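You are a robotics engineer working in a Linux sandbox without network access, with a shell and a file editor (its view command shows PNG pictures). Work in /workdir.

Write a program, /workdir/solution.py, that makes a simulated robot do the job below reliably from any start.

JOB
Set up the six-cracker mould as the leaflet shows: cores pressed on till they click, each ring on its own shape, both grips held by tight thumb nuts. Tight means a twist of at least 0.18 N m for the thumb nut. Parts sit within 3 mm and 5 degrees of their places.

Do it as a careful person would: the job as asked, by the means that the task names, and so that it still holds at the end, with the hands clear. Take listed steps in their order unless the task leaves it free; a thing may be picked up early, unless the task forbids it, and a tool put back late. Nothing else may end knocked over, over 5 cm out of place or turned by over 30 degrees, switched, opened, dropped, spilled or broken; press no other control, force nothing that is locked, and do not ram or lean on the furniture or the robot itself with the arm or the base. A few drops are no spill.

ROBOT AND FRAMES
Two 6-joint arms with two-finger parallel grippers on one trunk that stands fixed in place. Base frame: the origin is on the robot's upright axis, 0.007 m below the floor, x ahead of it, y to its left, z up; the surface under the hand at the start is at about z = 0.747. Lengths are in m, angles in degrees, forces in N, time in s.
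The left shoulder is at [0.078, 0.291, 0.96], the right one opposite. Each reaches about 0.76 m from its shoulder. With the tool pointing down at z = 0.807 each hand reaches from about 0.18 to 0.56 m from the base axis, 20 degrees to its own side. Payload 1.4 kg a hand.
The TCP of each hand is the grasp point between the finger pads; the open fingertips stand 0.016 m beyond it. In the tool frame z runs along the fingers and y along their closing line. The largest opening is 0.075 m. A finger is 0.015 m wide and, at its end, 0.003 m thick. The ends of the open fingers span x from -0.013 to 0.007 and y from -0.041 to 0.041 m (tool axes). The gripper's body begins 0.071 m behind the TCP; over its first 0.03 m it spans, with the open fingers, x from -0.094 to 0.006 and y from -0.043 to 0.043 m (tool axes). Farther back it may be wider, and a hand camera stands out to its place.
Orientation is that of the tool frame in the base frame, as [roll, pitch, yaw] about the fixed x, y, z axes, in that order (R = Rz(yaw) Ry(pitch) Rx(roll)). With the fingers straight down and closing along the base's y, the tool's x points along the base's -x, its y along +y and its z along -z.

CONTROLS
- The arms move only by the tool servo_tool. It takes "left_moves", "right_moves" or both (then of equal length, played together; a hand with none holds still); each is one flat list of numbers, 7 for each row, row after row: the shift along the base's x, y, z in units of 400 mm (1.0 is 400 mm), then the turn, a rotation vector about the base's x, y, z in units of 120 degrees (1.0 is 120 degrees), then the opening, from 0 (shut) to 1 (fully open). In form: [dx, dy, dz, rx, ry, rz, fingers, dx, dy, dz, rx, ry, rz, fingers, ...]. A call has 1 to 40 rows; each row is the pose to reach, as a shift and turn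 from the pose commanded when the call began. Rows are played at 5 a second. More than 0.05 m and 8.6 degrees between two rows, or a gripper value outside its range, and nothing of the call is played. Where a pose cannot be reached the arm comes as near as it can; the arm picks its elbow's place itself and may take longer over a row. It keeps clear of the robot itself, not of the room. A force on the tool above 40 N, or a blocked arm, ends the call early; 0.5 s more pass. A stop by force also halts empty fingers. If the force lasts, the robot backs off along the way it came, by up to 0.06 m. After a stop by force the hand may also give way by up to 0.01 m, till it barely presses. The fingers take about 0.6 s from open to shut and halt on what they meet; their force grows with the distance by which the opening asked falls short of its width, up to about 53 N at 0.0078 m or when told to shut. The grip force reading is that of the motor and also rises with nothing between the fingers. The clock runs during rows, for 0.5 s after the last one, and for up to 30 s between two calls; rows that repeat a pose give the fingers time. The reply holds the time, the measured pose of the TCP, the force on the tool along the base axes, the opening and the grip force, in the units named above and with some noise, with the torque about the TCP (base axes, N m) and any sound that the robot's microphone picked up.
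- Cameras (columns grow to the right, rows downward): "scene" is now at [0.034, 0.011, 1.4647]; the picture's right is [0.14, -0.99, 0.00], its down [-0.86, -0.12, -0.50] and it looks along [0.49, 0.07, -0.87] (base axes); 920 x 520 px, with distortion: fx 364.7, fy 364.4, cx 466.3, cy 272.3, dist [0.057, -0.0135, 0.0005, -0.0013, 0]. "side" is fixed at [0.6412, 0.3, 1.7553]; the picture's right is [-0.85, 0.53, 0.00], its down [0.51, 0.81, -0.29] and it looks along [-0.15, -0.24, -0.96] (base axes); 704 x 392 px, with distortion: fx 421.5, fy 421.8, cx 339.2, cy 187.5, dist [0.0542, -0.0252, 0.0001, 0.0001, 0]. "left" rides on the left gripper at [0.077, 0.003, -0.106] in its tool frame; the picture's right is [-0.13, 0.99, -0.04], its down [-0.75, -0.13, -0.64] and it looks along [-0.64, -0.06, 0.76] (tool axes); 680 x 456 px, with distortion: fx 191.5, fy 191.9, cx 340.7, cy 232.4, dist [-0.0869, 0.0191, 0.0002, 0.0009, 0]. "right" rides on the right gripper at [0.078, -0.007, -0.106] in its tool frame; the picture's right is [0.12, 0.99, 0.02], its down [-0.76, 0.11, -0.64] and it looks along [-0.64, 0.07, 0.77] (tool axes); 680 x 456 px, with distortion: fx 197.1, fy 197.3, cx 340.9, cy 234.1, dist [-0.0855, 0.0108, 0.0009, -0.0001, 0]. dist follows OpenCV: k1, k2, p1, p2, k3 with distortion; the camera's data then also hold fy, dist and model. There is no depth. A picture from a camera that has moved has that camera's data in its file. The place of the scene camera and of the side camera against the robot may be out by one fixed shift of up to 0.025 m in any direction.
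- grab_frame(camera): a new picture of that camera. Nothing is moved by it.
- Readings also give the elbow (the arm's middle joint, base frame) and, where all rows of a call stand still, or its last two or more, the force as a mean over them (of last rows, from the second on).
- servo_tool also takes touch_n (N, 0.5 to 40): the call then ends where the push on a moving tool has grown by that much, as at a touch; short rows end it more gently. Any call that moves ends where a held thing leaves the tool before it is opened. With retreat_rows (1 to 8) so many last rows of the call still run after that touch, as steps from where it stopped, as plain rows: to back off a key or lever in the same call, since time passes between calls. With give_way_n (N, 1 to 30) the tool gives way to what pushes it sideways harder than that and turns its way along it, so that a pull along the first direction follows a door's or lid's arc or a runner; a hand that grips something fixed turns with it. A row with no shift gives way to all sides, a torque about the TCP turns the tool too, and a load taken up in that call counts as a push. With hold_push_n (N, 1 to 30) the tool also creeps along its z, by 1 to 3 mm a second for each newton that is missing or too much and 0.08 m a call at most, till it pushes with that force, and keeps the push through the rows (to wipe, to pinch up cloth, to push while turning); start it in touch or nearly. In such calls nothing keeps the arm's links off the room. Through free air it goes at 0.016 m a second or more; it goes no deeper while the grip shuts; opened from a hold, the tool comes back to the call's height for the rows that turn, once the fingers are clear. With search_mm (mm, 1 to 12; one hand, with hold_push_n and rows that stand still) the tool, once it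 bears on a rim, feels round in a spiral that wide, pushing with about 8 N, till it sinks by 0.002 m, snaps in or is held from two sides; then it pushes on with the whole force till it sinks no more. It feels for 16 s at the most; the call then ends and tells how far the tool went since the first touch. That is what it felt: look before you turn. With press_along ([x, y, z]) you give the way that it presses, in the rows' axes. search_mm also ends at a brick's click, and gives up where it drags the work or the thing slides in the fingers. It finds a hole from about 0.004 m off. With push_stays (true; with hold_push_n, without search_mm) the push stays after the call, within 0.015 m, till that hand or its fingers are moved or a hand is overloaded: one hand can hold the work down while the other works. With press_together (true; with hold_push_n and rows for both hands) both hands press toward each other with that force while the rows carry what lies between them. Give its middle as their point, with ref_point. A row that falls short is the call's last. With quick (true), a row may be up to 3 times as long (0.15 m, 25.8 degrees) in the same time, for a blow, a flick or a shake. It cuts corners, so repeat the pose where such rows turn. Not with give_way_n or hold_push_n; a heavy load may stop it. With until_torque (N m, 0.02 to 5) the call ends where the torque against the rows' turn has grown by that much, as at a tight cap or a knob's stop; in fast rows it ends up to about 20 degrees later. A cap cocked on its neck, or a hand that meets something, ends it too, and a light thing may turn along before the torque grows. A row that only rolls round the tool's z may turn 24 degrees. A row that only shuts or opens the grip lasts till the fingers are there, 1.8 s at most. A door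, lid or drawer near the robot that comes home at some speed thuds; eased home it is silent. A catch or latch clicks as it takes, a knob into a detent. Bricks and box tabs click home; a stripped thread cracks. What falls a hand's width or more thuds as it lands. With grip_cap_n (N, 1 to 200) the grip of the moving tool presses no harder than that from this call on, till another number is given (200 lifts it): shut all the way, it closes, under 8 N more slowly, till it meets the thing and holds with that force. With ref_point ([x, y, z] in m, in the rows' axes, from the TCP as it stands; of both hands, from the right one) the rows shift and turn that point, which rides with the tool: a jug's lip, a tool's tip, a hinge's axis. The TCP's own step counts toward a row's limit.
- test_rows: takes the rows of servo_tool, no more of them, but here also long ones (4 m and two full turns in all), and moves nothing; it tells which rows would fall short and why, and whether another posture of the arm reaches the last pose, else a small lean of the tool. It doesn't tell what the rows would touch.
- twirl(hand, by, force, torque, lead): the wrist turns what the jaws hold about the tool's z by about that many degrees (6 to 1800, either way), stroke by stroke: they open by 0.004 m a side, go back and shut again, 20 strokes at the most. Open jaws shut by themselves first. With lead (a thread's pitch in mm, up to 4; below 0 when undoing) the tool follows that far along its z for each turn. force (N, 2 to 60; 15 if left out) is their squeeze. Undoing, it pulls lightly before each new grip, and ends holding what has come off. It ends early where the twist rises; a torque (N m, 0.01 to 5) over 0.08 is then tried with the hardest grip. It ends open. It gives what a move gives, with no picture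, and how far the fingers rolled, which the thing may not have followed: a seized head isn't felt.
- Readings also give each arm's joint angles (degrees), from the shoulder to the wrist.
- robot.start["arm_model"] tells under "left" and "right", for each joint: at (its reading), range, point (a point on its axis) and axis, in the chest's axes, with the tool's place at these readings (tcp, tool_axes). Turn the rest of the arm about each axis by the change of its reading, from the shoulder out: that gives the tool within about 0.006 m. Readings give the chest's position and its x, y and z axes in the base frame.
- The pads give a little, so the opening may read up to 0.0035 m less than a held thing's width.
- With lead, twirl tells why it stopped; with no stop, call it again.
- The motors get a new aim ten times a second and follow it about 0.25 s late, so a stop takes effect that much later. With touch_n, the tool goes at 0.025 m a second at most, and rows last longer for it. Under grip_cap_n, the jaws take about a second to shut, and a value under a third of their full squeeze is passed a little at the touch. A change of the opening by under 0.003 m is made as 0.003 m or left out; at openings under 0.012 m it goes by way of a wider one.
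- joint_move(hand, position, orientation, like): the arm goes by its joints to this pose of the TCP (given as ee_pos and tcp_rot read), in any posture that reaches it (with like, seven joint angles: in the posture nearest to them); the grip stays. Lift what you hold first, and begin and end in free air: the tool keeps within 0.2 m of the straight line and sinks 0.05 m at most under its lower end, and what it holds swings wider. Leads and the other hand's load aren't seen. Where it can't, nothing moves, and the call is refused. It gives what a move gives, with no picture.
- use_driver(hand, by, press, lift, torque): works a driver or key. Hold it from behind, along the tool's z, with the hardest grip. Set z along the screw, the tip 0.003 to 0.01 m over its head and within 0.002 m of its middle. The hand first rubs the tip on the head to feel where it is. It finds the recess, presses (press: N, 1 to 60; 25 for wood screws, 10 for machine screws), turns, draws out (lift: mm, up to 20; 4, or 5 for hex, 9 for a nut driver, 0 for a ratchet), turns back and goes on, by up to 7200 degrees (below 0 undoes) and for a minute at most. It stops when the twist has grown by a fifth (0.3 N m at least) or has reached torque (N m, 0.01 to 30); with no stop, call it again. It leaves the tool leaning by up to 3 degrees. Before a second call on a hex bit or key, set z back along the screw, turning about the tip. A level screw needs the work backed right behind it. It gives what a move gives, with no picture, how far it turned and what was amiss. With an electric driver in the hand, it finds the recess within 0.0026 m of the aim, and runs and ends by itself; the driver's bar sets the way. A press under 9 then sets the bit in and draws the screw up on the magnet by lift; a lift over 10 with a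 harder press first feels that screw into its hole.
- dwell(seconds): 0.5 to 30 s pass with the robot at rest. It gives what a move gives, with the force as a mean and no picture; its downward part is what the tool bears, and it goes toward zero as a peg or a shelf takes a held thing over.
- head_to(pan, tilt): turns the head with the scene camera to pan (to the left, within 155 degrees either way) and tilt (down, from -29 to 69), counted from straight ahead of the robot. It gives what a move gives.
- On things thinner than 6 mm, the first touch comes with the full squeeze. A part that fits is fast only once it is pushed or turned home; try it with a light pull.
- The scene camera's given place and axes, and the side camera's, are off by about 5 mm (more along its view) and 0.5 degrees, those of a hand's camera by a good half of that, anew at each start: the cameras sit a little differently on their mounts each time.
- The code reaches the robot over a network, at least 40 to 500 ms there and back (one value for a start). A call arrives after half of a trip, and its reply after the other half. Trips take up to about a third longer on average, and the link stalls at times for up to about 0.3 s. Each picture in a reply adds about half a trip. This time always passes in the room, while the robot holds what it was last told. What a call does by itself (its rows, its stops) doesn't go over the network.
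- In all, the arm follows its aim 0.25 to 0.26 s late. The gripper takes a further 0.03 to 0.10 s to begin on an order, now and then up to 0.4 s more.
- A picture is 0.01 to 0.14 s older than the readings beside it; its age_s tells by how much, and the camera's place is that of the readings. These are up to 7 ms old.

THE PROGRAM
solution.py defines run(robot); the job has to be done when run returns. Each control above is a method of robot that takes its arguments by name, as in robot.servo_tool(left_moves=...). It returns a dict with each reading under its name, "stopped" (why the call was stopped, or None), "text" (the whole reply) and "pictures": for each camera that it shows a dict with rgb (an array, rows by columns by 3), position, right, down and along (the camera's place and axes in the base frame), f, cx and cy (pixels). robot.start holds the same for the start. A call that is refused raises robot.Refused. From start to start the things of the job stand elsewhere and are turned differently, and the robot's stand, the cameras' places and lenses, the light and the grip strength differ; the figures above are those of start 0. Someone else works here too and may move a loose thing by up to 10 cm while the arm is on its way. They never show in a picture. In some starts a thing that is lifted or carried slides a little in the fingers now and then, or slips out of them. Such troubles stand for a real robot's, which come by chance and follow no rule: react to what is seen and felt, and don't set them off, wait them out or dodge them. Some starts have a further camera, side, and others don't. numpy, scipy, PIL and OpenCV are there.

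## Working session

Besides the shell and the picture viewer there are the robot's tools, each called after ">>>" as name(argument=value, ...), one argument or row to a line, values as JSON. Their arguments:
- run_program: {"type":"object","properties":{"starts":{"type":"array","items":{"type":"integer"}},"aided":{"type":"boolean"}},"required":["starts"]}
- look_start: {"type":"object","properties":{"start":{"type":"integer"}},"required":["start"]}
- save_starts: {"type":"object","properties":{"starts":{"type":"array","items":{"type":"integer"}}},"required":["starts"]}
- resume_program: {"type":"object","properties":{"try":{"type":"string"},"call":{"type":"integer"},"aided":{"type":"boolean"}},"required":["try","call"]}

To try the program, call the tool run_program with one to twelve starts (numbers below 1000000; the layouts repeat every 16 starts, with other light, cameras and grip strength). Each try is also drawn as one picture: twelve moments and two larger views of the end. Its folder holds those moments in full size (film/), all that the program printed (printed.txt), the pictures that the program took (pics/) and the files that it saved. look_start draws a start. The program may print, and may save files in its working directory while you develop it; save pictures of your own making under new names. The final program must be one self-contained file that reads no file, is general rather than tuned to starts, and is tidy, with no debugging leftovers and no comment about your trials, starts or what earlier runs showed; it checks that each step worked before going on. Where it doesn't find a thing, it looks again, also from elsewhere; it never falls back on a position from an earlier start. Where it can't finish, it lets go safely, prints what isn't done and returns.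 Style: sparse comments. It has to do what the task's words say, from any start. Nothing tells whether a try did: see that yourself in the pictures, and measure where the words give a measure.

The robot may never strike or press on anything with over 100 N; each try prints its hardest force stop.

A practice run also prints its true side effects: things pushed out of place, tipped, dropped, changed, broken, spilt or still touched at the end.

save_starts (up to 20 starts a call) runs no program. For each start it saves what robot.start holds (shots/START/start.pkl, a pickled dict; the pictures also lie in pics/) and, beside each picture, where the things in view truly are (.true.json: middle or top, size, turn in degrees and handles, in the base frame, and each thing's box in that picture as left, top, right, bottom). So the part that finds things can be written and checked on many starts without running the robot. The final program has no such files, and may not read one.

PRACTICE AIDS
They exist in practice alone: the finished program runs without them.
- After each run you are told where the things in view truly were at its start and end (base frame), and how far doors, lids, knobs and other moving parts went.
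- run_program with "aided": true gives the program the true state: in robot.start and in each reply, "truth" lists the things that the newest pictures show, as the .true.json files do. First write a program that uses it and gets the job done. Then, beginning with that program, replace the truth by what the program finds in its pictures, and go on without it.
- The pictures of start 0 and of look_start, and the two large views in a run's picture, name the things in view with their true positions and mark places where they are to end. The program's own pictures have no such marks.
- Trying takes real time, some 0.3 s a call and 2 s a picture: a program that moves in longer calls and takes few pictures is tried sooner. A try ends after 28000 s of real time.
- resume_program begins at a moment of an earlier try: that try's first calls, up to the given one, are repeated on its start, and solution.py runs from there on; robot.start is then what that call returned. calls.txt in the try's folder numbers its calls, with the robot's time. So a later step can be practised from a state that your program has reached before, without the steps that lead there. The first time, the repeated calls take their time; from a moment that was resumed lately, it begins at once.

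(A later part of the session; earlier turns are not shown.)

```bash
cd /workdir; cat dev/src/c_parts.py dev/src/g_plan.py
```

```text
# ---------------------------------------------------------------- the parts, at their nominal size

PAD_PLACES = [("green", 0.040, 0.078), ("pink", 0.040, 0.0), ("yellow", 0.040, -0.078),
              ("yellow", -0.040, 0.078), ("pink", -0.040, 0.0), ("green", -0.040, -0.078)]
SIDES = {"green": 4, "pink": 6, "yellow": 32}
PAD_WIDTH = {"green": 0.0408, "pink": 0.0429, "yellow": 0.0444}
PAD_TURN = {"green": 0.0, "pink": np.pi / 6, "yellow": 0.0}
RING_WIDTH = {"green": 0.052, "pink": 0.054, "yellow": 0.0566}
PLATE_TOP, PLATE_FOOT, PIN_TOP, STUD_TOP, STUD_Y, DOWEL_X = -0.007, -0.022, 0.012, 0.025, 0.146, 0.045
BOARD_THICKNESS, NUT_TRAVEL = 0.009, 0.005
FIRM_TWIST = 0.28  # beyond the joints' friction: well over the 0.18 N m asked for
COUNTS = {"grip": 2, "green": 2, "pink": 2, "yellow": 2, "nut": 2, "core": 6}
SYMMETRY = {"grip": 180, "green": 90, "pink": 60}
SMALL = ("core", "nut")


def part_shape(kind, k):
    """A loose part about its middle, as it stands in the mould. A core's hole and a nut's collar are at the lower end."""
    if kind == "core":
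        return [Prism("white", 24, k * 0.018, k * -0.013, k * 0.013, bevel=k * 0.0022)]
    if kind == "nut":
        return [Prism("yellow", 24, k * 0.026, k * -0.0028, k * 0.0087, bevel=k * 0.0013)]
    if kind == "grip":
        return [Prism("brown", 4, k * 0.130, k * -0.010, k * 0.010, length=k * 0.036)]
    return [Prism(kind, SIDES[kind], k * RING_WIDTH[kind], k * -0.010, k * 0.010, k * 0.0027, turn=PAD_TURN[kind])]


def plate_shape(k):
    return [Prism("white", 4, k * 0.17, k * PLATE_FOOT, k * PLATE_TOP, length=k * 0.32)]


def pad_tops(k):
    """The coloured tops, in the plate's frame: origin between them, x away from the robot."""
    return [Prism(c, SIDES[c], k * PAD_WIDTH[c], 0, 0, centre=(k * x, k * y), turn=PAD_TURN[c]) for c, x, y in PAD_PLACES]


def plate_fittings(k):
    """What stands on the plate: pads, pins, dowels and studs."""
    posts = [(x, y, PIN_TOP) for _, x, y in PAD_PLACES]
    posts += [(x, y, PIN_TOP if x else STUD_TOP) for x in (-DOWEL_X, 0, DOWEL_X) for y in (-STUD_Y, STUD_Y)]
    return pad_tops(k) + [Prism("white", 8, k * 0.006, 0, k * top, centre=(k * x, k * y)) for x, y, top in posts]


class Part:
    """A part to be put in. It is inspected once it is known which way up it lies, and verified once a hand has seen it."""

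    def __init__(self, kind, k, T, failures=0):
        self.kind, self.shape, self.T = kind, part_shape(kind, k), T
        self.body = self.shape[0]
        self.half_height = k * 0.0075 if kind == "nut" else self.body.high
        self.half_width = self.body.offsets.min()
        self.bulk = self.body.points * [1, 1, 0] + np.sign(self.body.points) * self.half_height * UP
        self.pinch = UP * (0.0105 - self.half_height if kind == "nut" else 0.003)
        self.azimuths = rad(np.arange(0, 360, SYMMETRY.get(kind, 15)))
        self.small = kind in SMALL
        self.seat, self.inspected, self.verified, self.failures = None, not self.small, False, failures

    @property
    def middle(self):
        return self.T[:3, 3]

    @property
    def lying(self):
        return abs(self.T[2, 2]) < 0.5

    @property
    def upright(self):
        return self.T[2, 2] >= 0.5

    @property
    def points(self):
        return apply(self.T, self.bulk)

    def width(self, by_ends=False):
        return 2 * (self.half_height if by_ends else self.half_width)

    def distance(self, point):
        point = apply(inv(self.T), point)
        return max(*(self.body.normals @ point - self.body.offsets), abs(point[2]) - self.half_height)

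    def attitudes(self):
        """The ways in which it may rest, as far as is known."""
        if not self.inspected:
            return [np.eye(3)] + [rot_z(a) @ rot_y(np.pi / 2) for a in rad(np.arange(0, 180, 15))]
        if not self.small:
            return [rot_z(a) for a in rad(np.arange(0, SYMMETRY.get(self.kind, 1), 5 if self.kind == "grip" else 10))]
        if self.lying:
            return [rot_z(angle_of(self.T[:, 2]) + a) @ rot_y(np.pi / 2) for a in rad(np.arange(-45, 46, 15))]
        return [rot_x(0 if self.upright else np.pi)]

    def settle(self, level):
        """It has been left on a surface, where it rocks onto its nearest face."""
        if self.lying:
            R, height = rot_z(angle_of(self.T[:, 2])) @ rot_y(np.pi / 2), self.half_width
        else:
            R, height = rot_z(yaw_of(self.T)), self.half_height
        self.T, self.inspected = pose([*self.middle[:2], level + height], R), not self.small

    def __str__(self):
        return self.kind + " ring" * (self.kind in SIDES)


class Seat:
    """Where a part goes on the plate. It meets its pin, pad or stud at entry above that, and is clear of all at clear."""

    def __init__(self, kind, k, place, entry, clear):
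        self.kind, self.place, self.entry, self.clear = kind, pose(k * np.array(place)), k * entry, k * clear
        self.part, self.done = None, False
        self.small = kind in SMALL
        self.sunk = 0.55 * self.entry if self.small else 0.0026
        steps = np.outer([0, 0, 0, 1, -1, 0, 2, -2, 3, -3], [0.0012, 0, 0])
        self.tries = np.vstack([(0, 0.004, 0), 0.6 * steps, 0.6 * steps]) if kind == "nut" else steps

    @property
    def finished(self):
        """Whether there is nothing more to do here: the part is home, or it is in and has been tried often enough."""
        return self.done or self.part is not None and self.part.failures > 3

    def vacate(self):
        self.part.seat, self.part.inspected = None, not self.small
        self.part, self.done = None, False

    def hand_for(self, plate, T, hold):
        """The hand pose near T at which a part, held so, is in this seat."""
        goal = plate @ self.place
        off = inv(goal) @ T @ hold
        if tilt_of(off) > rad(14):
            raise Trouble(f"a {self.kind} has turned in the fingers")
        turn = np.cross(off[:3, 2], UP) - UP * (wrap(yaw_of(off), rad(SYMMETRY[self.kind])) if self.kind in SYMMETRY else 0)
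        R = rot(goal[:3, :3] @ turn) @ T[:3, :3]
        return pose(goal[:3, 3] - R @ hold[:3, 3], R)

    def __str__(self):
        x, y = np.sign(self.place[:2, 3]).astype(int)
        return f"{['', 'far ', 'near '][x]}{['middle', 'left', 'right'][y]} {self.kind}{' ring' * (self.kind in SIDES)}"


def leaflet_steps(k):
    return [[Seat("core", k, (x, y, 0.013), 0.0098, 0.010) for _, x, y in PAD_PLACES],
            [Seat(colour, k, (x, y, 0.003), 0.007, 0.033) for colour, x, y in PAD_PLACES],
            [Seat("grip", k, (0, y, 0.003), 0.031, 0.032) for y in (STUD_Y, -STUD_Y)],
            [Seat("nut", k, (0, y, 0.0258), 0.0064, 0.007) for y in (STUD_Y, -STUD_Y)]]


def darkest_spot(view, T, spots, inner, outer):
    """The spot at which circles of the inner radii are darkest against those of the outer ones, and by what share."""
    circle = heading(rad(np.arange(0, 360, 20)))
    hole, rim = (np.log(view.sample(view.rgb, view.project(apply(T, spots[:, None] + np.vstack([r * circle for r in radii]))))[..., 1] + 5)
                 for radii in (inner, outer))
    depth = np.minimum(rim, np.percentile(rim, 30, axis=1, keepdims=True)).mean(1) - hole.mean(1)
    return spots[depth.argmax()], 1 - np.exp(-depth.max())


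def squareness(view, part):
    """How squarely a camera looks at the nearer end of a part."""
    eye = apply(inv(part.T), view.eye)
    return (abs(eye[2]) - part.half_height) / norm(eye)


def is_reversed(view, part):
    """Whether a part's ends are the other way round than thought. A nut's bore shows farther out on the collar's side."""
    end, r = np.sign(apply(inv(part.T), view.eye)[2]), part.half_width
    if part.kind == "nut":
        spots = end * np.arange(0.003, 0.011, 0.0004)[:, None] * UP
        measure = abs(darkest_spot(view, part.T @ pose(part.body.centre), spots, (0.001, 0.002), (0.0055,))[0][2]) / (0.52 * r)
    else:
        measure = darkest_spot(view, part.T, disc(0.003, 0.0007, [end * part.half_height]), (0.1 * r, 0.22 * r), (0.65 * r,))[1] / 0.25
    note('  hole', part, 'tilt %.0f cos %.2f measure %.2f' % (deg(tilt_of(part.T)), squareness(view, part), measure))  # dev
    return (measure > 1) == (end > 0)


def find_bore(view, nut, T):
    """A nut's pose, shifted across the line of sight to where its bore shows."""
    spot, darkness = darkest_spot(view, T, disc(0.006, 0.0005, [nut.half_height]), (0.001, 0.002), (0.0055,))
    spots = apply(T, disc(0.005, 0.0003) + spot)
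    light = view.sample(view.rgb, view.project(spots))[:, 1]
    dark, bright = np.percentile(light, (10, 65))
    sight = np.average(spots, 0, np.clip(0.7 - (light - dark) / (bright - dark + 1), 1e-6, 0.4)) - view.eye
    mouth = apply(T, nut.half_height * UP) - view.eye
    return shifted(T, sight * norm(mouth) / norm(sight) - mouth), darkness


def find_plate(view, z, k, slack, others=()):
    """Pose of the plate from any two of its pads, or None. slack: how wrong the camera's pose may be, about 0.1 to 1."""
    shape, spots = pad_tops(k), {}
    for colour in SIDES:
        centres, areas = view.blobs(colour, 25)
        places = view.on_level(centres, z) if len(centres) else np.zeros((0, 3))
        spots[colour] = [p for p, a in zip(places, areas) if 0.1 < a * (view.pixel_size(p) / 0.04) ** 2 < 4]
    guesses = []
    for (c1, *p1), (c2, *p2) in itertools.combinations(PAD_PLACES, 2):
        model = k * np.array([p1 + [0], p2 + [0]])
        for a, b in itertools.product(spots[c1], spots[c2]):
            stretch = norm(b - a) / norm(model[1] - model[0])
            R = rot_z(angle_of(b - a) - angle_of(model[1] - model[0]))
            if abs(stretch - 1) < 0.1 + 0.25 * slack and R[0, 0] > 0:
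                origin = (a + b) / 2 - stretch * R @ model.mean(0)
                pads = [(c, origin + stretch * k * R @ [x, y, 0]) for c, x, y in PAD_PLACES]
                support = sum(max([0] + [1 - norm(p - s) / 0.025 for s in spots[c]]) for c, p in pads)
                guesses.append((support, pose(view.eye + (origin - view.eye) / stretch, R)))
    sigma = [0.05, 0.05, 0.05, 0.08 * slack, 0.08 * slack, 0.2]
    reaches = (10, 7, 5, 3, 2) if slack > 0.5 else (5, 3, 2)
    fits = [Fit([view], shape, T, sigma, others, reaches) for support, T in sorted(guesses, key=lambda g: -g[0])[:3] if support > 2.4]
    best = max(fits, key=lambda f: f.share, default=None)
    return best if best and best.share > 0.35 else None


# ---------------------------------------------------------------- choosing grasps and places

LEANS = rad(np.arange(0, 51, 5))
AZIMUTHS = rad(np.arange(0, 360, 15))
PLAY = np.array([0.010, 0.0065, 0.004])
Move = namedtuple("Move", "cost arm part lean pick place seat by_ends", defaults=[None] * 7)
NO_MOVE = Move(np.inf)


def cheapest(moves):
    return min(moves, key=lambda move: move.cost, default=NO_MOVE)


def hand_points(arm, opening):
    """Points on the hand, each with the room it needs below and beside it."""
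    rows = []
    for back in (0, 0.004, 0.008, 0.013, 0.019, 0.027, 0.037, 0.047, 0.057, 0.064, 0.069, 0.071, 0.082):
        rear, outer = -np.interp(back, (0, 0.057, 0.066, 0.071), (0.004, 0.057, 0.073, 0.095)), opening / 2 + 0.003 + 0.26 * back
        for x, y in ((0.007, opening / 2), (rear, opening / 2), (0.007, outer), (rear / 2, outer), (rear, outer)):
            rows += [(x, side * y, 0.015 - back, 0.05 * back, 0.07 * back) for side in (-1, 1)]
    rows += [(x, y, -0.071, 0.005, 0.008) for x in (-0.094, -0.07, 0.006) for y in np.linspace(-0.043, 0.043, 5)]
    rows += [(x, y, -0.1, 0.005, 0.008) for x in (-0.094, 0.006) for y in (-0.043, 0, 0.043)]
    for lens in (arm.mount[:3, 3], (0.075, 0, -0.114)):
        rows += [(*lens, 0.015, 0.011), (*lens, 0.008, 0.018)]
    return np.array(rows + [(*-TOOL, 0.055, 0.045)])


def tip_drop(lean):
    """How far the finger tips reach below the pinch."""
    return 0.007 * np.cos(lean) + 0.006 * abs(np.sin(lean))


class Room:
    """For any point over the bench, how far it is sideways from the nearest thing that reaches its height.

    One part may be left out. Where a hand sees that part sunk into the board, it sees all round it as much lower."""

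    def __init__(self, bench, but=None):
        heights = bench.relief(but)
        self.corner, self.levels = bench.corner, np.unique(heights[::2, ::2])
        cells = (cv2.distanceTransform((heights <= z).astype(np.uint8), cv2.DIST_L2, 5) for z in (0, *self.levels))
        self.fields = np.array([cv2.convertScaleAbs(np.minimum(distances, 85), alpha=3) for distances in cells])
        if but:
            self.levels -= np.clip(bench.level(but.middle) + 0.0005 - but.points[:, 2].min(), 0, 0.004)

    def free(self, X, below=0.0):
        i, j = np.moveaxis(np.clip((X - self.corner)[..., :2] / MAP_CELL + 0.5, 0, MAP_SIZE - 1).astype(int), -1, 0)
        return (self.fields[np.searchsorted(self.levels, X[..., 2] - below), i, j] / 3 - 0.5) * MAP_CELL

    def clearance(self, T, points):
        return (self.free(apply(T, points[:, :3]), points[:, 3]) - points[:, 4]).min(-1)

    def rate(self, arm, T, width):
        """The cost of each hand pose round something of this width, infinite where it won't do, and the opening to use."""
        openings = np.clip(width + 2 * PLAY, 0, FULL_GAP)
        costs, reached = np.full(T.shape[:-2] + PLAY.shape, np.inf), arm.spare(T) > rad(1.5)
        for i, opening in enumerate(openings):
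            room, spare = np.minimum(self.clearance(T[reached], hand_points(arm, opening)), PLAY[i]), arm.spare(T[reached], opening)
            cost = 3 * (1 - room / PLAY[0]) ** 4 + 5 * np.maximum(1 - room / 0.003, 0) + 2 * np.maximum(1 - spare / rad(14), 0) ** 2
            costs[..., i][reached] = np.where((room > 0) & (spare > rad(1.5)), cost, np.inf)
        return costs.min(-1), openings[costs.argmin(-1)]


def lean_cost(lean):
    return ((lean - rad(20)) / rad(30)) ** 2


def vagueness(arm, part, lean, T):
    """A hand that leans far sees poorly what it holds, and a stretched arm comes to rest far off its aim."""
    return 1.5 * max((lean - rad(29 if part.kind == "nut" else 35)) / rad(7), 0) ** 2 + 4 * max(1 - arm.spare(T) / rad(8), 0)


def grasps(part, T, leans, by_ends=False):
    """Hand poses, by lean and azimuth, that take a part at pose T. A lying one is first taken towards its lower end."""
    leans, along = np.reshape(leans, (-1, 1)), angle_of(T[:, 2])
    if abs(T[2, 2]) >= 0.5:
        level = T if T[2, 2] > 0 else T @ pose(R=rot_x(np.pi))
        short = 0.003 * (part.kind in SIDES) * (leans[..., None] > rad(47)) * heading(part.azimuths)
        return level @ hand_pose(part.pinch - short, part.azimuths, leans)
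    point = T[:3, 3] + np.maximum(tip_drop(leans) + 0.0012 - part.half_width, 0)[..., None] * UP
    if by_ends:
        off = np.array([(0, 0, 0.0015), (0, 0.004, 0.0015), (0, -0.004, 0.0015), (0, 0, 0.009)] * 2) @ rot_z(-along)
        return hand_pose(point + off, along + np.repeat([np.pi / 2, -np.pi / 2], 4), leans)
    return hand_pose(point + 0.002 * T[:3, 2], along + np.array([np.pi, 0]), leans)


class Planner:
    """The ways to move one part, as things lie now. It is not put down near a part that is to be shunned."""

    def __init__(self, bench, hands, part, shunned=None):
        self.bench, self.hands, self.part, self.shunned, self.room = bench, hands, part, shunned, Room(bench, part)
        xs, ys = (np.arange(margin - half, half - 0.02, 0.016) for half, margin in zip(bench.board_half, (0.06, 0.024)))
        spots = apply(bench.board, list(itertools.product(xs, ys, [0])))
        around = self.space(spots) - part.half_width
        good = (around > 0.011) & (norm((spots - part.middle)[:, :2], axis=1) > 0.02 * (part.failures > 0))
        self.spots = spots[good]
        self.spot_costs = 2 * np.maximum(1 - around[good] / 0.045, 0) ** 2 + norm(self.spots - part.middle, axis=1)
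        self.whim, self.rated = np.random.default_rng(part.failures), {}

    def space(self, X):
        """The free board round these points."""
        space = np.minimum(self.room.free(X + 0.003 * UP), self.bench.inset(X))
        return np.minimum(space, norm(X - self.shunned.middle, axis=-1) - self.shunned.half_width - 0.04) if self.shunned else space

    def rate(self, arm, T, by_ends=False):
        """After failures some chance enters, so that another way gets tried."""
        costs = self.room.rate(arm, T, self.part.width(by_ends))[0]
        return costs + 0.5 * min(self.part.failures, 3) * self.whim.random(costs.shape)

    def best_by_lean(self, arm, T, leans):
        poses = grasps(self.part, T, leans)
        ahead = poses[..., 1, 1] * np.cos(arm.bearing(T[:3, 3])) - poses[..., 0, 1] * np.sin(arm.bearing(T[:3, 3]))
        costs = self.rate(arm, poses) + 0.3 * (1 - ahead)
        return costs.min(1), poses[np.arange(len(poses)), costs.argmin(1)]

    def seatings(self, seats):
        """For each arm and lean, the best way into one of the seats, as yet without a pick."""
        part = self.part
        for arm in self.hands:
            ways = [(*self.best_by_lean(arm, self.bench.plate @ seat.place, LEANS), seat) for seat in seats]
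            for i, lean in enumerate(LEANS):
                move = cheapest(Move(costs[i] + lean_cost(lean) + vagueness(arm, part, lean, places[i]) + norm(places[i, :3, 3] - part.middle),
                                     arm, part, lean, None, places[i], seat) for costs, places, seat in ways)
                if move.cost < np.inf:
                    yield move

    def to_seat(self, seats):
        moves = []
        for move in self.seatings(seats):
            (cost,), (pick,) = self.best_by_lean(move.arm, self.part.T, move.lean)
            moves.append(move._replace(cost=move.cost + cost, pick=pick))
        return cheapest(moves)

    def spot_poses(self, lean, lying):
        height = max(tip_drop(lean) + 0.0012, self.part.half_width) if lying else self.part.half_height + self.part.pinch[2]
        return hand_pose(self.spots[:, None] + height * UP, AZIMUTHS, lean)

    def rate_spots(self, arm, lean, lying, by_ends=False):
        key = (arm, lean, lying, by_ends)
        if key not in self.rated:
            self.rated[key] = self.rate(arm, self.spot_poses(lean, lying), by_ends)
        return self.rated[key]

    def handiness(self, seats):
        """For each spot and azimuth, the cost of bringing the upright part from there into a seat."""
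        seatings = sorted(self.seatings(seats), key=lambda move: move.cost)
        takers = [move for arm in self.hands for move in [m for m in seatings if m.arm is arm][:2]]
        takers = takers or [Move(0, arm, lean=rad(40)) for arm in self.hands]
        costs = np.min([move.cost + self.rate_spots(move.arm, move.lean, False) for move in takers], 0)
        return np.min([np.roll(costs, int(round(a / AZIMUTHS[1])), 1) for a in self.part.azimuths], 0)

    def best_spot(self, arm, lean, lying, later=0, by_ends=False):
        costs = self.rate_spots(arm, lean, lying, by_ends) + later + self.spot_costs[:, None]
        if self.part.kind == "grip":
            axis = self.spots[:, None, None] + np.linspace(-0.055, 0.055, 7)[:, None] * heading(AZIMUTHS)[:, None]
            costs[self.space(axis).min(-1) < 0.024] = np.inf
        return (costs.min(), self.spot_poses(lean, lying).reshape(-1, 4, 4)[costs.argmin()]) if costs.size else (np.inf, None)

    def to_spot(self, seats):
        """A move to a free spot on the board that leaves the part upright, or a step nearer to that."""
        later = np.minimum(self.handiness(seats), np.inf if seats and self.part.upright else 8)
        if self.part.lying:
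            return cheapest(move for arm in self.hands for move in (*self.uprightings(arm, later), *self.turnings(arm, later)))
        moves, swing = [], rad(85 if self.part.kind == "nut" else 70)
        for arm in self.hands:
            leans = LEANS[[0, 2, 4, 6, 8, 9, 10]] if self.part.upright else rad([45, 50])
            for lean, cost, pick in zip(leans, *self.best_by_lean(arm, self.part.T, leans)):
                if cost < np.inf:
                    more, place = self.best_spot(arm, lean, False, later) if self.part.upright else self.best_spot(arm, lean - swing, True)
                    moves.append(Move(cost + more + lean_cost(lean), arm, self.part, lean, pick, place))
        return cheapest(moves)

    def put_aside(self, arm):
        """Where to put down a part that is in the hand, so that it stands if that can be had."""
        axis = arm.hold[:3, 2]
        lean = np.arctan2(-axis[0], -axis[2])
        lying = not rad(-35) < lean < rad(55)
        cost, place = self.best_spot(arm, np.clip(wrap(lean + np.pi / 2, np.pi) if lying else lean, rad(-35), rad(50)), lying)
        return place if cost < np.inf else None

    def stroke(self, point):
        """The arm, lean and run of azimuths that turn a nut at this point farthest clockwise in one grip."""
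        ways = []
        for arm, lean in itertools.product(self.hands, LEANS):
            azimuths = arm.bearing(point) + rad(np.arange(77, -78, -7))
            costs = self.room.rate(arm, hand_pose(point, azimuths, lean), self.part.width())[0]
            for limit in (0.15, 0.5, 1.2):
                for first, last in np.nonzero(np.diff(np.r_[False, costs < limit, False]))[0].reshape(-1, 2):
                    worth = np.log(last - first) - limit - abs(lean - rad(15)) + 0.2 * self.part.failures * self.whim.random()
                    ways += [(worth, arm, lean, azimuths[first:last])] * int(last - first > 6)
        if not ways:
            raise Trouble("there is no room to turn a nut")
        return max(ways, key=lambda way: way[0])[1:]

    def uprightings(self, arm, later):
        """The hand swings a lying part most of the way up, and it rocks the rest."""
        leans = np.arange(-40, 56, 5)
        picks = grasps(self.part, self.part.T, rad(leans))
        stand = functools.cache(lambda lean: self.best_spot(arm, rad(lean), False, later))
        for ((i, flipped), cost), rest in itertools.product(np.ndenumerate(self.rate(arm, picks)), (0, 5, 10, 15, 20)):
            lean = leans[i] + (90 - rest) * (1 if flipped else -1)
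            if cost < np.inf and -40 <= lean <= 50:
                yield Move(cost + stand(lean)[0] + (rest / 14) ** 2, arm, self.part, rad(leans[i]), picks[i, flipped], stand(lean)[1])

    def turnings(self, arm, later):
        """A lying part, taken by its sides or by its ends, is laid where it can be stood up next."""
        steep = np.min([self.rate_spots(hand, rad(45), True) for hand in self.hands], 0) + later.min(initial=8) + 3
        for by_ends, lean in itertools.product((False, True), rad([-20, 0, 15, 30, 40])):
            picks = grasps(self.part, self.part.T, lean, by_ends)[0]
            for pick, cost in zip(picks, self.rate(arm, picks, by_ends)):
                if cost < np.inf:
                    turn = azimuth_of(pick) - angle_of(-self.part.T[:, 2])
                    more, place = self.best_spot(arm, lean, True, np.roll(steep, round(turn / AZIMUTHS[1]), 1), by_ends)
                    off = norm(apply(pick, PINCH) - self.part.middle)
                    yield Move(cost + more + lean_cost(lean) / 4 + 150 * off, arm, self.part, lean, pick, place, None, by_ends)
```

```bash
cd /workdir; cat dev/src/d_arm.py
```

```text
# ---------------------------------------------------------------- arms

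STIFFNESS = np.array([80.0, 80, 80, 10, 10, 10])
FULL_GAP = 0.075
SLIDING_LAG = rad([0.24, 0.8, 0.2, 0.2, 0.38, 0.34])
FINGER = np.array([(0.007, 0, 0.015), (-0.004, 0, 0.015), (0.007, 0.003, 0.015), (0.009, 0.022, -0.057),
                   (0.009, 0.023, -0.072), (0.009, 0, -0.072), (-0.06, 0, -0.07), (-0.06, 0.023, -0.07)])
PALM = np.array(list(itertools.product((0.008, -0.09), (-0.045, 0.045), (-0.068, -0.11))))
WRIST_BLOCK = np.array(list(itertools.product((-0.012, -0.075), (-0.032, 0.032), (-0.10, -0.19))))


def weight_torques(q):
    """Rough torque of gravity on the pitching joints and the wrist."""
    upper, fore, hand = q[1], q[1] + q[2], q[1] + q[2] + q[3]
    wrist = 1.3 * np.sin(hand) - 0.07 * np.cos(hand)
    elbow = wrist + 4.1 * np.sin(fore - 0.24)
    return np.array([0, elbow + 7 * np.sin(upper), elbow, wrist, 0.5 * np.sin(q[4]) * np.cos(hand), 0])


def camera_pose(picture):
    u, _, v = np.linalg.svd(np.array([picture["right"], picture["down"], picture["along"]], float).T)
    return pose(picture["position"], u @ v)


def servo(paths, may_stop=False, **options):
    """Plays a list of joint aims for each of one or two arms."""
    arms = list(paths)
    paths = {arm: np.clip(paths[arm], JOINT_MIN + 0.005, JOINT_MAX - 0.005) for arm in arms}
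    for first in range(0, len(paths[arms[0]]), 40):
        moves = {arm.name + "_moves": arm.rows(paths[arm][first:first + 40]) for arm in arms}
        reply = arms[0].robot.servo_tool(**moves, **options)
        fell_short = "out of reach" in reply["text"]
        for arm in arms:
            arm.aim = np.array(paths[arm][first:first + 40][-1])
            arm.read(reply)
            if reply["stopped"] or fell_short:
                arm.aim, arm.aim_known = arm.q.copy(), False
        if fell_short:
            raise Trouble("a move fell short")
        if reply["stopped"]:
            if not may_stop:
                raise Trouble(reply["stopped"])
            break
    return reply


class Arm:
    """One arm. Its joints are soft: aim is what they are told, q what the motors read, tool where the hand truly is."""

    def __init__(self, robot, name):
        self.robot, self.name, self.side = robot, name, {"left": -1, "right": 1}[name]
        self.errors, self.lag = np.zeros(30), SLIDING_LAG.copy()
        self.held, self.hold, self.sounds = None, None, []
        self.palette, self.mount = Palette(), None
        self.read(robot.start)
        self.first_q, self.aim, self.aim_known = self.q, self.q.copy(), False
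        self.opening = self.width = FULL_GAP

    def read(self, reply):
        def value(key):
            return np.array(reply[f"{self.name}_{key}"], float)

        q = rad(np.delete(value("joint angles"), 2) - [0, 0, 0, 0, 90, 0])
        T = pose(value("ee_pos"), Rotation.from_euler("xyz", value("tcp_rot"), degrees=True).as_matrix())
        weight = np.array([10.0, 10, 10, 1, 1, 1])
        A = np.vstack([jacobian(self.side, q, T[:3, 3]) * weight[:, None], np.eye(6)])
        self.q = q + np.linalg.lstsq(A, np.r_[weight * difference(T, forward(self.side, q)), np.zeros(6)], rcond=None)[0]
        self.gap, self.twist = float(value("finger_gap")), value("torque")[2]
        self.sounds += [line for line in reply["text"].splitlines() if line.startswith("heard")]
        if self.held:
            self.held.T = self.tool @ self.hold

    @property
    def drive(self):
        return np.clip((self.aim - self.q) / rad(0.1), -1, 1)

    @property
    def camera_mount(self):
        return twisted(self.mount, self.errors[6:12])

    @property
    def root(self):
        return arm_root(self.side) + self.errors[24:27]

    @property
    def footing(self):
        """How the arm as a whole sits off its place on the trunk."""
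        return pose(self.root, rot(self.errors[27:])) @ pose(-arm_root(self.side))

    def joint_error(self, q, drive):
        """True angles minus readings: offsets, backlash and bending under the arm's weight."""
        offset, _, backlash, bending, _ = self.errors.reshape(5, 6)
        return offset - backlash * drive + bending * weight_torques(q)

    def true_pose(self, q, drive=0):
        return self.footing @ forward(self.side, q + self.joint_error(q, drive))

    @property
    def tool(self):
        return self.true_pose(self.q, self.drive)

    def pinch_jacobian(self, q):
        q = q + self.joint_error(q, 0)
        return jacobian(self.side, q, apply(forward(self.side, q), PINCH))[:3]

    def bearing(self, point):
        return angle_of(point[:3] - self.root)

    def distance(self, point):
        return norm((point[:3] - self.root)[:2])

    def spare(self, T, opening=0.0):
        """The angle left to the nearest joint limit at each of these poses; nearness to the robot's body counts likewise."""
        q = inverse(self.side, inv(self.footing) @ T) - self.errors[:6]
        joints = (np.minimum(q - JOINT_MIN, JOINT_MAX - q) * [1, 1, 0.5, 1, 1, 1]).min(-1)
        return np.nan_to_num(np.minimum(joints, 6 * body_clearance(self.side, q, opening)), nan=-1.0)

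    def solve(self, T, drive=0):
        if self.spare(T) < rad(-2.5):
            raise Trouble("a pose is out of reach")
        q = inverse(self.side, inv(self.footing) @ T)
        return q - self.joint_error(q, drive)

    def rows(self, path):
        start = forward(self.side, self.aim)
        steps = [difference(forward(self.side, q), start) for q in path]
        return [float(x) for d in steps for x in (*d[:3] / 0.4, *deg(d[3:]) / 120, self.opening / FULL_GAP)]

    def line(self, start, end, speed=0.2, least=1):
        """Joint aims from start to end, at up to speed metres a second and easing in and out."""
        poses = [forward(self.side, q) for q in np.linspace(start, end, 9)]
        steps = np.array([difference(b, a) for a, b in zip(poses, poses[1:])])
        length = 8 * max(norm(steps[:, :3], axis=1).max(), 0.3 * norm(steps[:, 3:], axis=1).max())
        count = max(int(np.ceil(1.25 * length / (0.2 * speed))), least)
        return [start + (t - 0.25 * np.sin(2 * np.pi * t) / (2 * np.pi)) * (end - start) for t in np.arange(1, count + 1) / count]

    def reset_aim(self):
        """After a stop the aim is unknown; a joint move to where the arm stands sets it anew."""
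        if self.aim_known:
            return
        T = forward(self.side, self.q)
        try:
            reply = self.robot.joint_move(hand=self.name, position=T[:3, 3].tolist(),
                                          orientation=Rotation.from_matrix(T[:3, :3]).as_euler("xyz", degrees=True).tolist())
        except self.robot.Refused:
            return
        self.aim, self.aim_known = self.q.copy(), not reply["stopped"]
        self.read(reply)

    def swing(self, *stations):
        self.reset_aim()
        servo({self: [q for a, b in zip((self.aim,) + stations, stations) for q in self.line(a, b)]})
        self.aim_known &= abs(self.aim - self.q).max() < rad(2.2)
        if not self.aim_known: note('  DESYNC', self.robot.n, deg(self.aim - self.q).round(1))  # dev

    def descent(self, q):
        """A step of the joints that lowers the pinch straight by 3 cm with every joint turning, so that none sticks."""
        J, step, give = self.pinch_jacobian(q), rad([1.0, 2.8, 2.3, 0, 0, 2.0]), np.array([0.01, 1, 1, 100, 100, 0.01])
        return step + give * (J.T @ np.linalg.solve(J * give @ J.T, -0.03 * UP - J @ step))

    def above(self, q, height):
        for _ in range(3):
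            q = q - self.descent(q) * height / 0.09
        return q

    def land(self, T, height=0.03, free=False):
        """Comes down to a pose from straight above it, allowing for the joints' friction. free: it meets nothing there."""
        self.reset_aim()
        way = np.clip(self.descent(self.solve(T)) / (2 * self.lag), -1, 1)
        goal = self.solve(T, way)
        path = self.line(self.aim, self.above(goal, height), 0.1, 2)
        path += [self.above(goal, h) + way * self.lag for h in np.linspace(height, 0, int(height / 0.0075 + 1.5))[1:]]
        servo({self: path})
        if free:
            self.lag = np.clip(self.lag + 0.15 * way * (goal - self.q), 0.4 * SLIDING_LAG, 1.8 * SLIDING_LAG)

    def rise(self, height):
        self.reset_aim()
        way = np.clip(self.descent(self.q) / (2 * self.lag), -1, 1)
        path = [self.above(self.q, h) - way * self.lag for h in np.linspace(0, height, int(height / 0.01 + 2))[1:]]
        servo({self: self.line(self.aim, path[0]) + path[1:]})

    def pushing(self, q, force):
        """The aim at which the arm, held up at q, pushes with this force."""
        return q + force @ self.pinch_jacobian(q) / STIFFNESS

    def bear(self, q, force, speed=0.1, may_stop=False):
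        return servo({self: self.line(self.aim, self.pushing(q, -force * UP), speed, 3)}, may_stop)

    def wiggle(self, T, force):
        """Bears down lightly at T while it twists the held part to and fro and pushes it round with growing force."""
        middle, path = (T @ self.hold)[:3, 3], []
        for i, size in enumerate(np.r_[np.linspace(0.2, 1, 26), 0.5, 0]):
            turn = pose(middle, rot_z(rad(3) * np.sin(np.pi * (i + 1) / 2))) @ pose(-middle)
            path.append(self.pushing(self.solve(turn @ T), force * size * heading(0.7 * i) - 2.5 * UP))
        servo({self: self.line(self.aim, path[0]) + path[1:]})

    def relax(self, opening=None):
        """Takes the load off what the hand touches, and then opens if told to."""
        self.reset_aim()
        servo({self: self.line(self.aim, self.q, 0.1, 2)})
        if opening:
            self.fingers(opening)

    def tracing(self, poses, force=0):
        """Aims that lead the hand through these poses against its friction."""
        qs = np.array([self.solve(T) for T in poses])
        ways = np.clip(np.gradient(qs, axis=0) / rad(0.1), -1, 1)
        path = [self.pushing(q, -force * UP) + way * self.lag for q, way in zip(qs, ways)]
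        return self.line(self.aim, path[0]) + path[1:]

    def fingers(self, opening, force=200):
        self.opening = float(np.clip(opening, 0, FULL_GAP))
        servo({self: [self.aim] * 3}, grip_cap_n=force)

    @property
    def gripping(self):
        return self.gap > 0.0004 and abs(self.gap + 0.001 - self.width) < 0.0035

    def clasp(self, width, force=200):
        """Shuts the fingers and tells whether they met something of this width."""
        self.width = width
        self.fingers(0, force)
        return self.gripping

    def shoot(self):
        picture = self.robot.grab_frame(camera=self.name)["pictures"][self.name]
        if self.mount is None:
            self.mount = inv(forward(self.side, self.q)) @ camera_pose(picture)
        return picture, self.q, self.drive, self.gap

    def view(self, picture, q, drive, gap):
        tool = self.true_pose(q, drive)
        view = View(picture, tool @ self.camera_mount, self.palette)
        view.tool = tool
        for side in (-1, 1):
            view.hide(apply(tool, (FINGER + [0, gap / 2, 0]) * [1, side, 1]), 2)
        for block in (PALM, WRIST_BLOCK):
            view.hide(apply(tool, block), 4)
        return view

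    def look(self):
        return self.view(*self.shoot())
```

```bash
cd /workdir; python3 dev/nf.py 38_85 | cut -c1-200 | head -70; cat dev/exp/full.py; cat dev/nf.py | head -40
```

```text
38_85 !61 a nut is not where FLIPPED !229 a nut is not where h0/0.74 
 M241 t0(true 0 off 0) l15>15S 3.7 1.2 Tl15.0 h0/0.56 
 M364 t0(true 0 off 2) r25>25S 5.3 1.4 Tr40.0
def run(robot):
    robot = Logged(robot, pics=True); t0 = _time.time(); start = int(_os.getcwd().split('start')[-1]); arg = """@ARG"""
    opt = eval(arg) if arg.startswith('{') else {'state': arg} if arg else {}
    robot.limit = opt.get('limit', 1e9); globals()['MOST_SETBACKS'] = opt.get('troubles', 4)
    try:
        if 'state' in opt:
            st = opt['state']; job = restore(robot, st[start] if isinstance(st, dict) else st); refresh(job); exec(opt.get('do', ''), dict(globals(), job=job, B=job.bench, only=lambda i: (job.work(lambda: all(s.finished for s in job.bench.steps[i]), job.advance, job.bench.steps[i]), 1 / 0)))
        else: job = Job(robot); job.prepare()
        if start in opt.get('flip', ()):
            real = is_reversed; globals()['is_reversed'] = lambda v, p: real(v, p) != (p.kind == 'nut')
            nut = min((p for p in job.bench.loose if p.kind == 'nut'), key=lambda p: p.middle[1] * (-1) ** start)
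            for _ in range(4):
                if not job.attempt(job.inspect, nut) or nut.upright or not job.attempt(job.deliver, nut, []): break
            globals()['is_reversed'] = real; nut.inspected = False; note('FLIPPED', robot.n)
        job.skip = opt.get(start, 0)
        job.assemble()
    except Exception: note(_tb.format_exc()); print(_tb.format_exc()[-200:])
    note('END calls', robot.n, 't', robot.last.get('t'), 'real %.0f cpu %.0f' % (_time.time() - t0, _time.process_time()), 'not done:', [str(s) for s in job.bench.seats if not s.done])
# nut story: notes + true tilt
from common import *
import sys,re
for run in sys.argv[1:]:
    d=rundir(run);L=[(n,r['truth']) for n,name,k,r in pickles(d+'/log.pkl') if name=='grab_frame' and r.get('truth')];o=[]
    for l in open(d+'/notes.txt'):
        w=l.split()
        if l.startswith('  hole nut'): o.append(f"h{w[3]}/{w[7]}")
        if l.startswith('MOVE') and w[2]=='nut' and 'inf' not in l:
            p=np.array([float(x) for x in l.split('[')[1].split(']')[0].split()])/1e3;n=int(w[1]);T=[t for t in next(t for m,t in L if m>n) if 'nut' in t['name']]
            t=min(T,key=lambda t:np.linalg.norm(p-t['centre']),default=None);a=re.search(r"\('(\w+)', (-?\d+).*, (-?\d+)\)",l)
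            o.append(f"\n M{n} t{re.search(r'tilt (\d+)',l)[1]}(true {t and t['tilt']} off {t and round(np.linalg.norm((p-t['centre'])[:2])*1e3)}) {a[1][0]}{a[2]}>{a[3]}{'S'*('None' not in l)}")
        if l.startswith('  peck') and w[2]=='nut': o.append(l.split('[')[1].split(']')[0].split()[2])
        if l.startswith('TROUBLE') and('nut' in l or 'held' in l): o.append('!'+w[1]+' '+' '.join(w[2:7]))
        if l.startswith('tighten'): o.append('T'+w[3][0]+w[4])
        if l.startswith('FLIP'): o.append('FLIPPED')
    print(run,*o)
```

```bash
cd /workdir; cat dev/hooks.py | head -70; grep -n "" runs/038_start85/notes.txt | sed -n 1,16p | cut -c1-260
```

```text
# ======== dev only
import pickle as _pk, os as _os, time as _time, traceback as _tb
np.set_printoptions(precision=4, suppress=True, linewidth=170)
class Logged:
    def __init__(s, r, pics=False):
        _R[0] = s; s._t0 = _time.time(); s.limit = 1e9; s._pics = pics; s._r = r; s.start = r.start; s.Refused = r.Refused; s.n = 0; s.truth = r.start.get('truth'); s.last = r.start
        s._f = open('log.pkl', 'wb'); _pk.dump((0, 'start', {}, {a: b for a, b in r.start.items() if a != 'pictures'}), s._f)
    def __getattr__(s, name):
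        def call(**k):
            if _time.time() - s._t0 > s.limit: raise RuntimeError('time limit')
            s.n += 1
            try: r = getattr(s._r, name)(**k)
            except s.Refused as e:
                _pk.dump((s.n, name, k, {'refused': str(e)}), s._f); s._f.flush(); raise
            if r.get('truth'): s.truth = r['truth']
            if s._pics and name == 'grab_frame':
                p = dict(r['pictures'][k['camera']]); p['rgb'] = cv2.imencode('.png', np.asarray(p['rgb'], np.uint8))[1]; p['cam'] = k['camera']
                _os.makedirs('kept', exist_ok=True); _pk.dump(p, open(f'kept/{s.n}.pkl', 'wb'))
            if 'left_ee_pos' in r: s.last = r
            _pk.dump((s.n, name, k, {a: b for a, b in r.items() if a != 'pictures'}), s._f); s._f.flush()
            return r
        return call
def note(*a):
    with open('notes.txt', 'a') as f: print(*a, file=f)
def keep(name, x):
    with open(name + '.pkl', 'ab') as f: _pk.dump(x, f)
class _P(_pk.Pickler):
    def persistent_id(s, o):
        if isinstance(o, Logged): return '#robot'
        if isinstance(o, type) and globals().get(o.__name__) is o and o.__module__ == Logged.__module__: return o.__name__
    def reducer_override(s, o):
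        if type(o).__module__ == Logged.__module__ and globals().get(type(o).__name__) is type(o):
            import copyreg; return copyreg._reconstructor, (type(o), object, None), o.__dict__
        return NotImplemented
def save(job, label=''):
    r = job.robot; r.dwell(seconds=0.5)
    with open(f'state_{r.n}.pkl', 'wb') as f: _P(f).dump(job)
    note('STATE', r.n, label)
def restore(robot, path):
    class U(_pk.Unpickler):
        def persistent_load(s, i): return robot if i == '#robot' else globals()[i]
    robot.n = int(path.split('_')[-1][:-4])
    return U(open('/workdir/runs/' + path, 'rb')).load()
def mm(x): return (np.array(x) * 1e3).round(1)
_R = [None]
def snap(view, items, label, half=None):
    try:
        pts = [view.project(apply(T, outline(view, shape, T, gap=2.0)[0])) for shape, T in items]
        al = np.vstack(pts); H, W = view.blind.shape; al = al[(al[:, 0] > 0) & (al[:, 0] < W) & (al[:, 1] > 0) & (al[:, 1] < H)]
        c = (al.min(0) + al.max(0)) / 2 if len(al) else np.array([W, H]) / 2
        h = int(half or (max(np.ptp(al, axis=0).max() * 0.55 + 15, 36) if len(al) else 200)); S = 480 if half else 240
        x0, y0 = int(c[0]) - h, int(c[1]) - h; k = S / (2 * h)
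        im = np.pad(view.rgb[..., ::-1].astype(np.uint8), ((600, 600), (600, 600), (0, 0)))[y0 + 600:y0 + 2 * h + 600, x0 + 600:x0 + 2 * h + 600]
        im = cv2.resize(im, (S, S), interpolation=cv2.INTER_CUBIC)
        for u in (al - [x0, y0] + .5) * k - .5: cv2.circle(im, tuple((u * 16).astype(int)), 8, (255, 255, 0), -1, cv2.LINE_AA, 4)
        n = _R[0].n; cv2.putText(im, f'{n} {label}', (3, 14), 0, 0.45, (0, 255, 0), 1, cv2.LINE_AA)
        _os.makedirs('snaps', exist_ok=True); i = len(_os.listdir('snaps'))
        cv2.imwrite(f'snaps/{i:04d}_{n}_{label.split()[0]}.jpg', im, [cv2.IMWRITE_JPEG_QUALITY, 88])
    except Exception as e: note('snap failed', e)
_KIND = {'mould core': 'core', 'thumb nut': 'nut', 'wooden grip': 'grip', 'round ring': 'yellow', 'square ring': 'green', 'six-sided ring': 'pink'}
def audit(cell):
    T = [t for t in cell.robot.truth or [] if t['name'] in _KIND]; B = cell.bench; pairs = []
    for t in T:
        c = [p for p in B.parts if p.kind == _KIND[t['name']]]
        if c: pairs.append((t, min(c, key=lambda p: norm(p.middle - t['centre']))))
    if not pairs: return
    d = np.median([p.middle - t['centre'] for t, p in pairs], 0); out = []; used = []
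    for t in T:
        c = [p for p in B.parts if p.kind == _KIND[t['name']] and p not in used and norm(p.middle - d - t['centre']) < 0.014]
        if c: used.append(min(c, key=lambda p: norm(p.middle - d - t['centre'])))
1:calibration left 12 11 True
2:calibration right 12 11 True
3:  align 3 [-1.5  3.   0. ]
4:TROUBLE 61 a nut is not where it was seen ['inspect', 'locate']
5:FLIPPED 66
6:k 1.006 draw 0.135 board [181.6 279.9] strip 19.0
7:plate [ 0.  -0.1 -0.  -0.  -0.   0.4] 0.99
8:STATE 69 0 0 0 0
9:  align 6 [-1.5  0.   0. ]
10:  locate core [-1.2  0.6  0.2] tilt 90 merit 0.69
11:  locate core [ 0.1 -0.  -0.2] tilt 90 merit 0.55
12:  hole core tilt 90 cos 0.76 measure 2.91
13:MOVE 75 core [449.6 184.7 762.8] tilt 90 cost 2.8 ('right', 45, 77, 'None', [490.4, -184.3, 775.8], -225, 35)
14:  align 6 [1.5 1.5 0. ]
15:  locate core [-0.  0. -0.] tilt 90 merit 0.92
16:  locate core [-0.4 -2.3  1.9] tilt 90 merit 0.35
```

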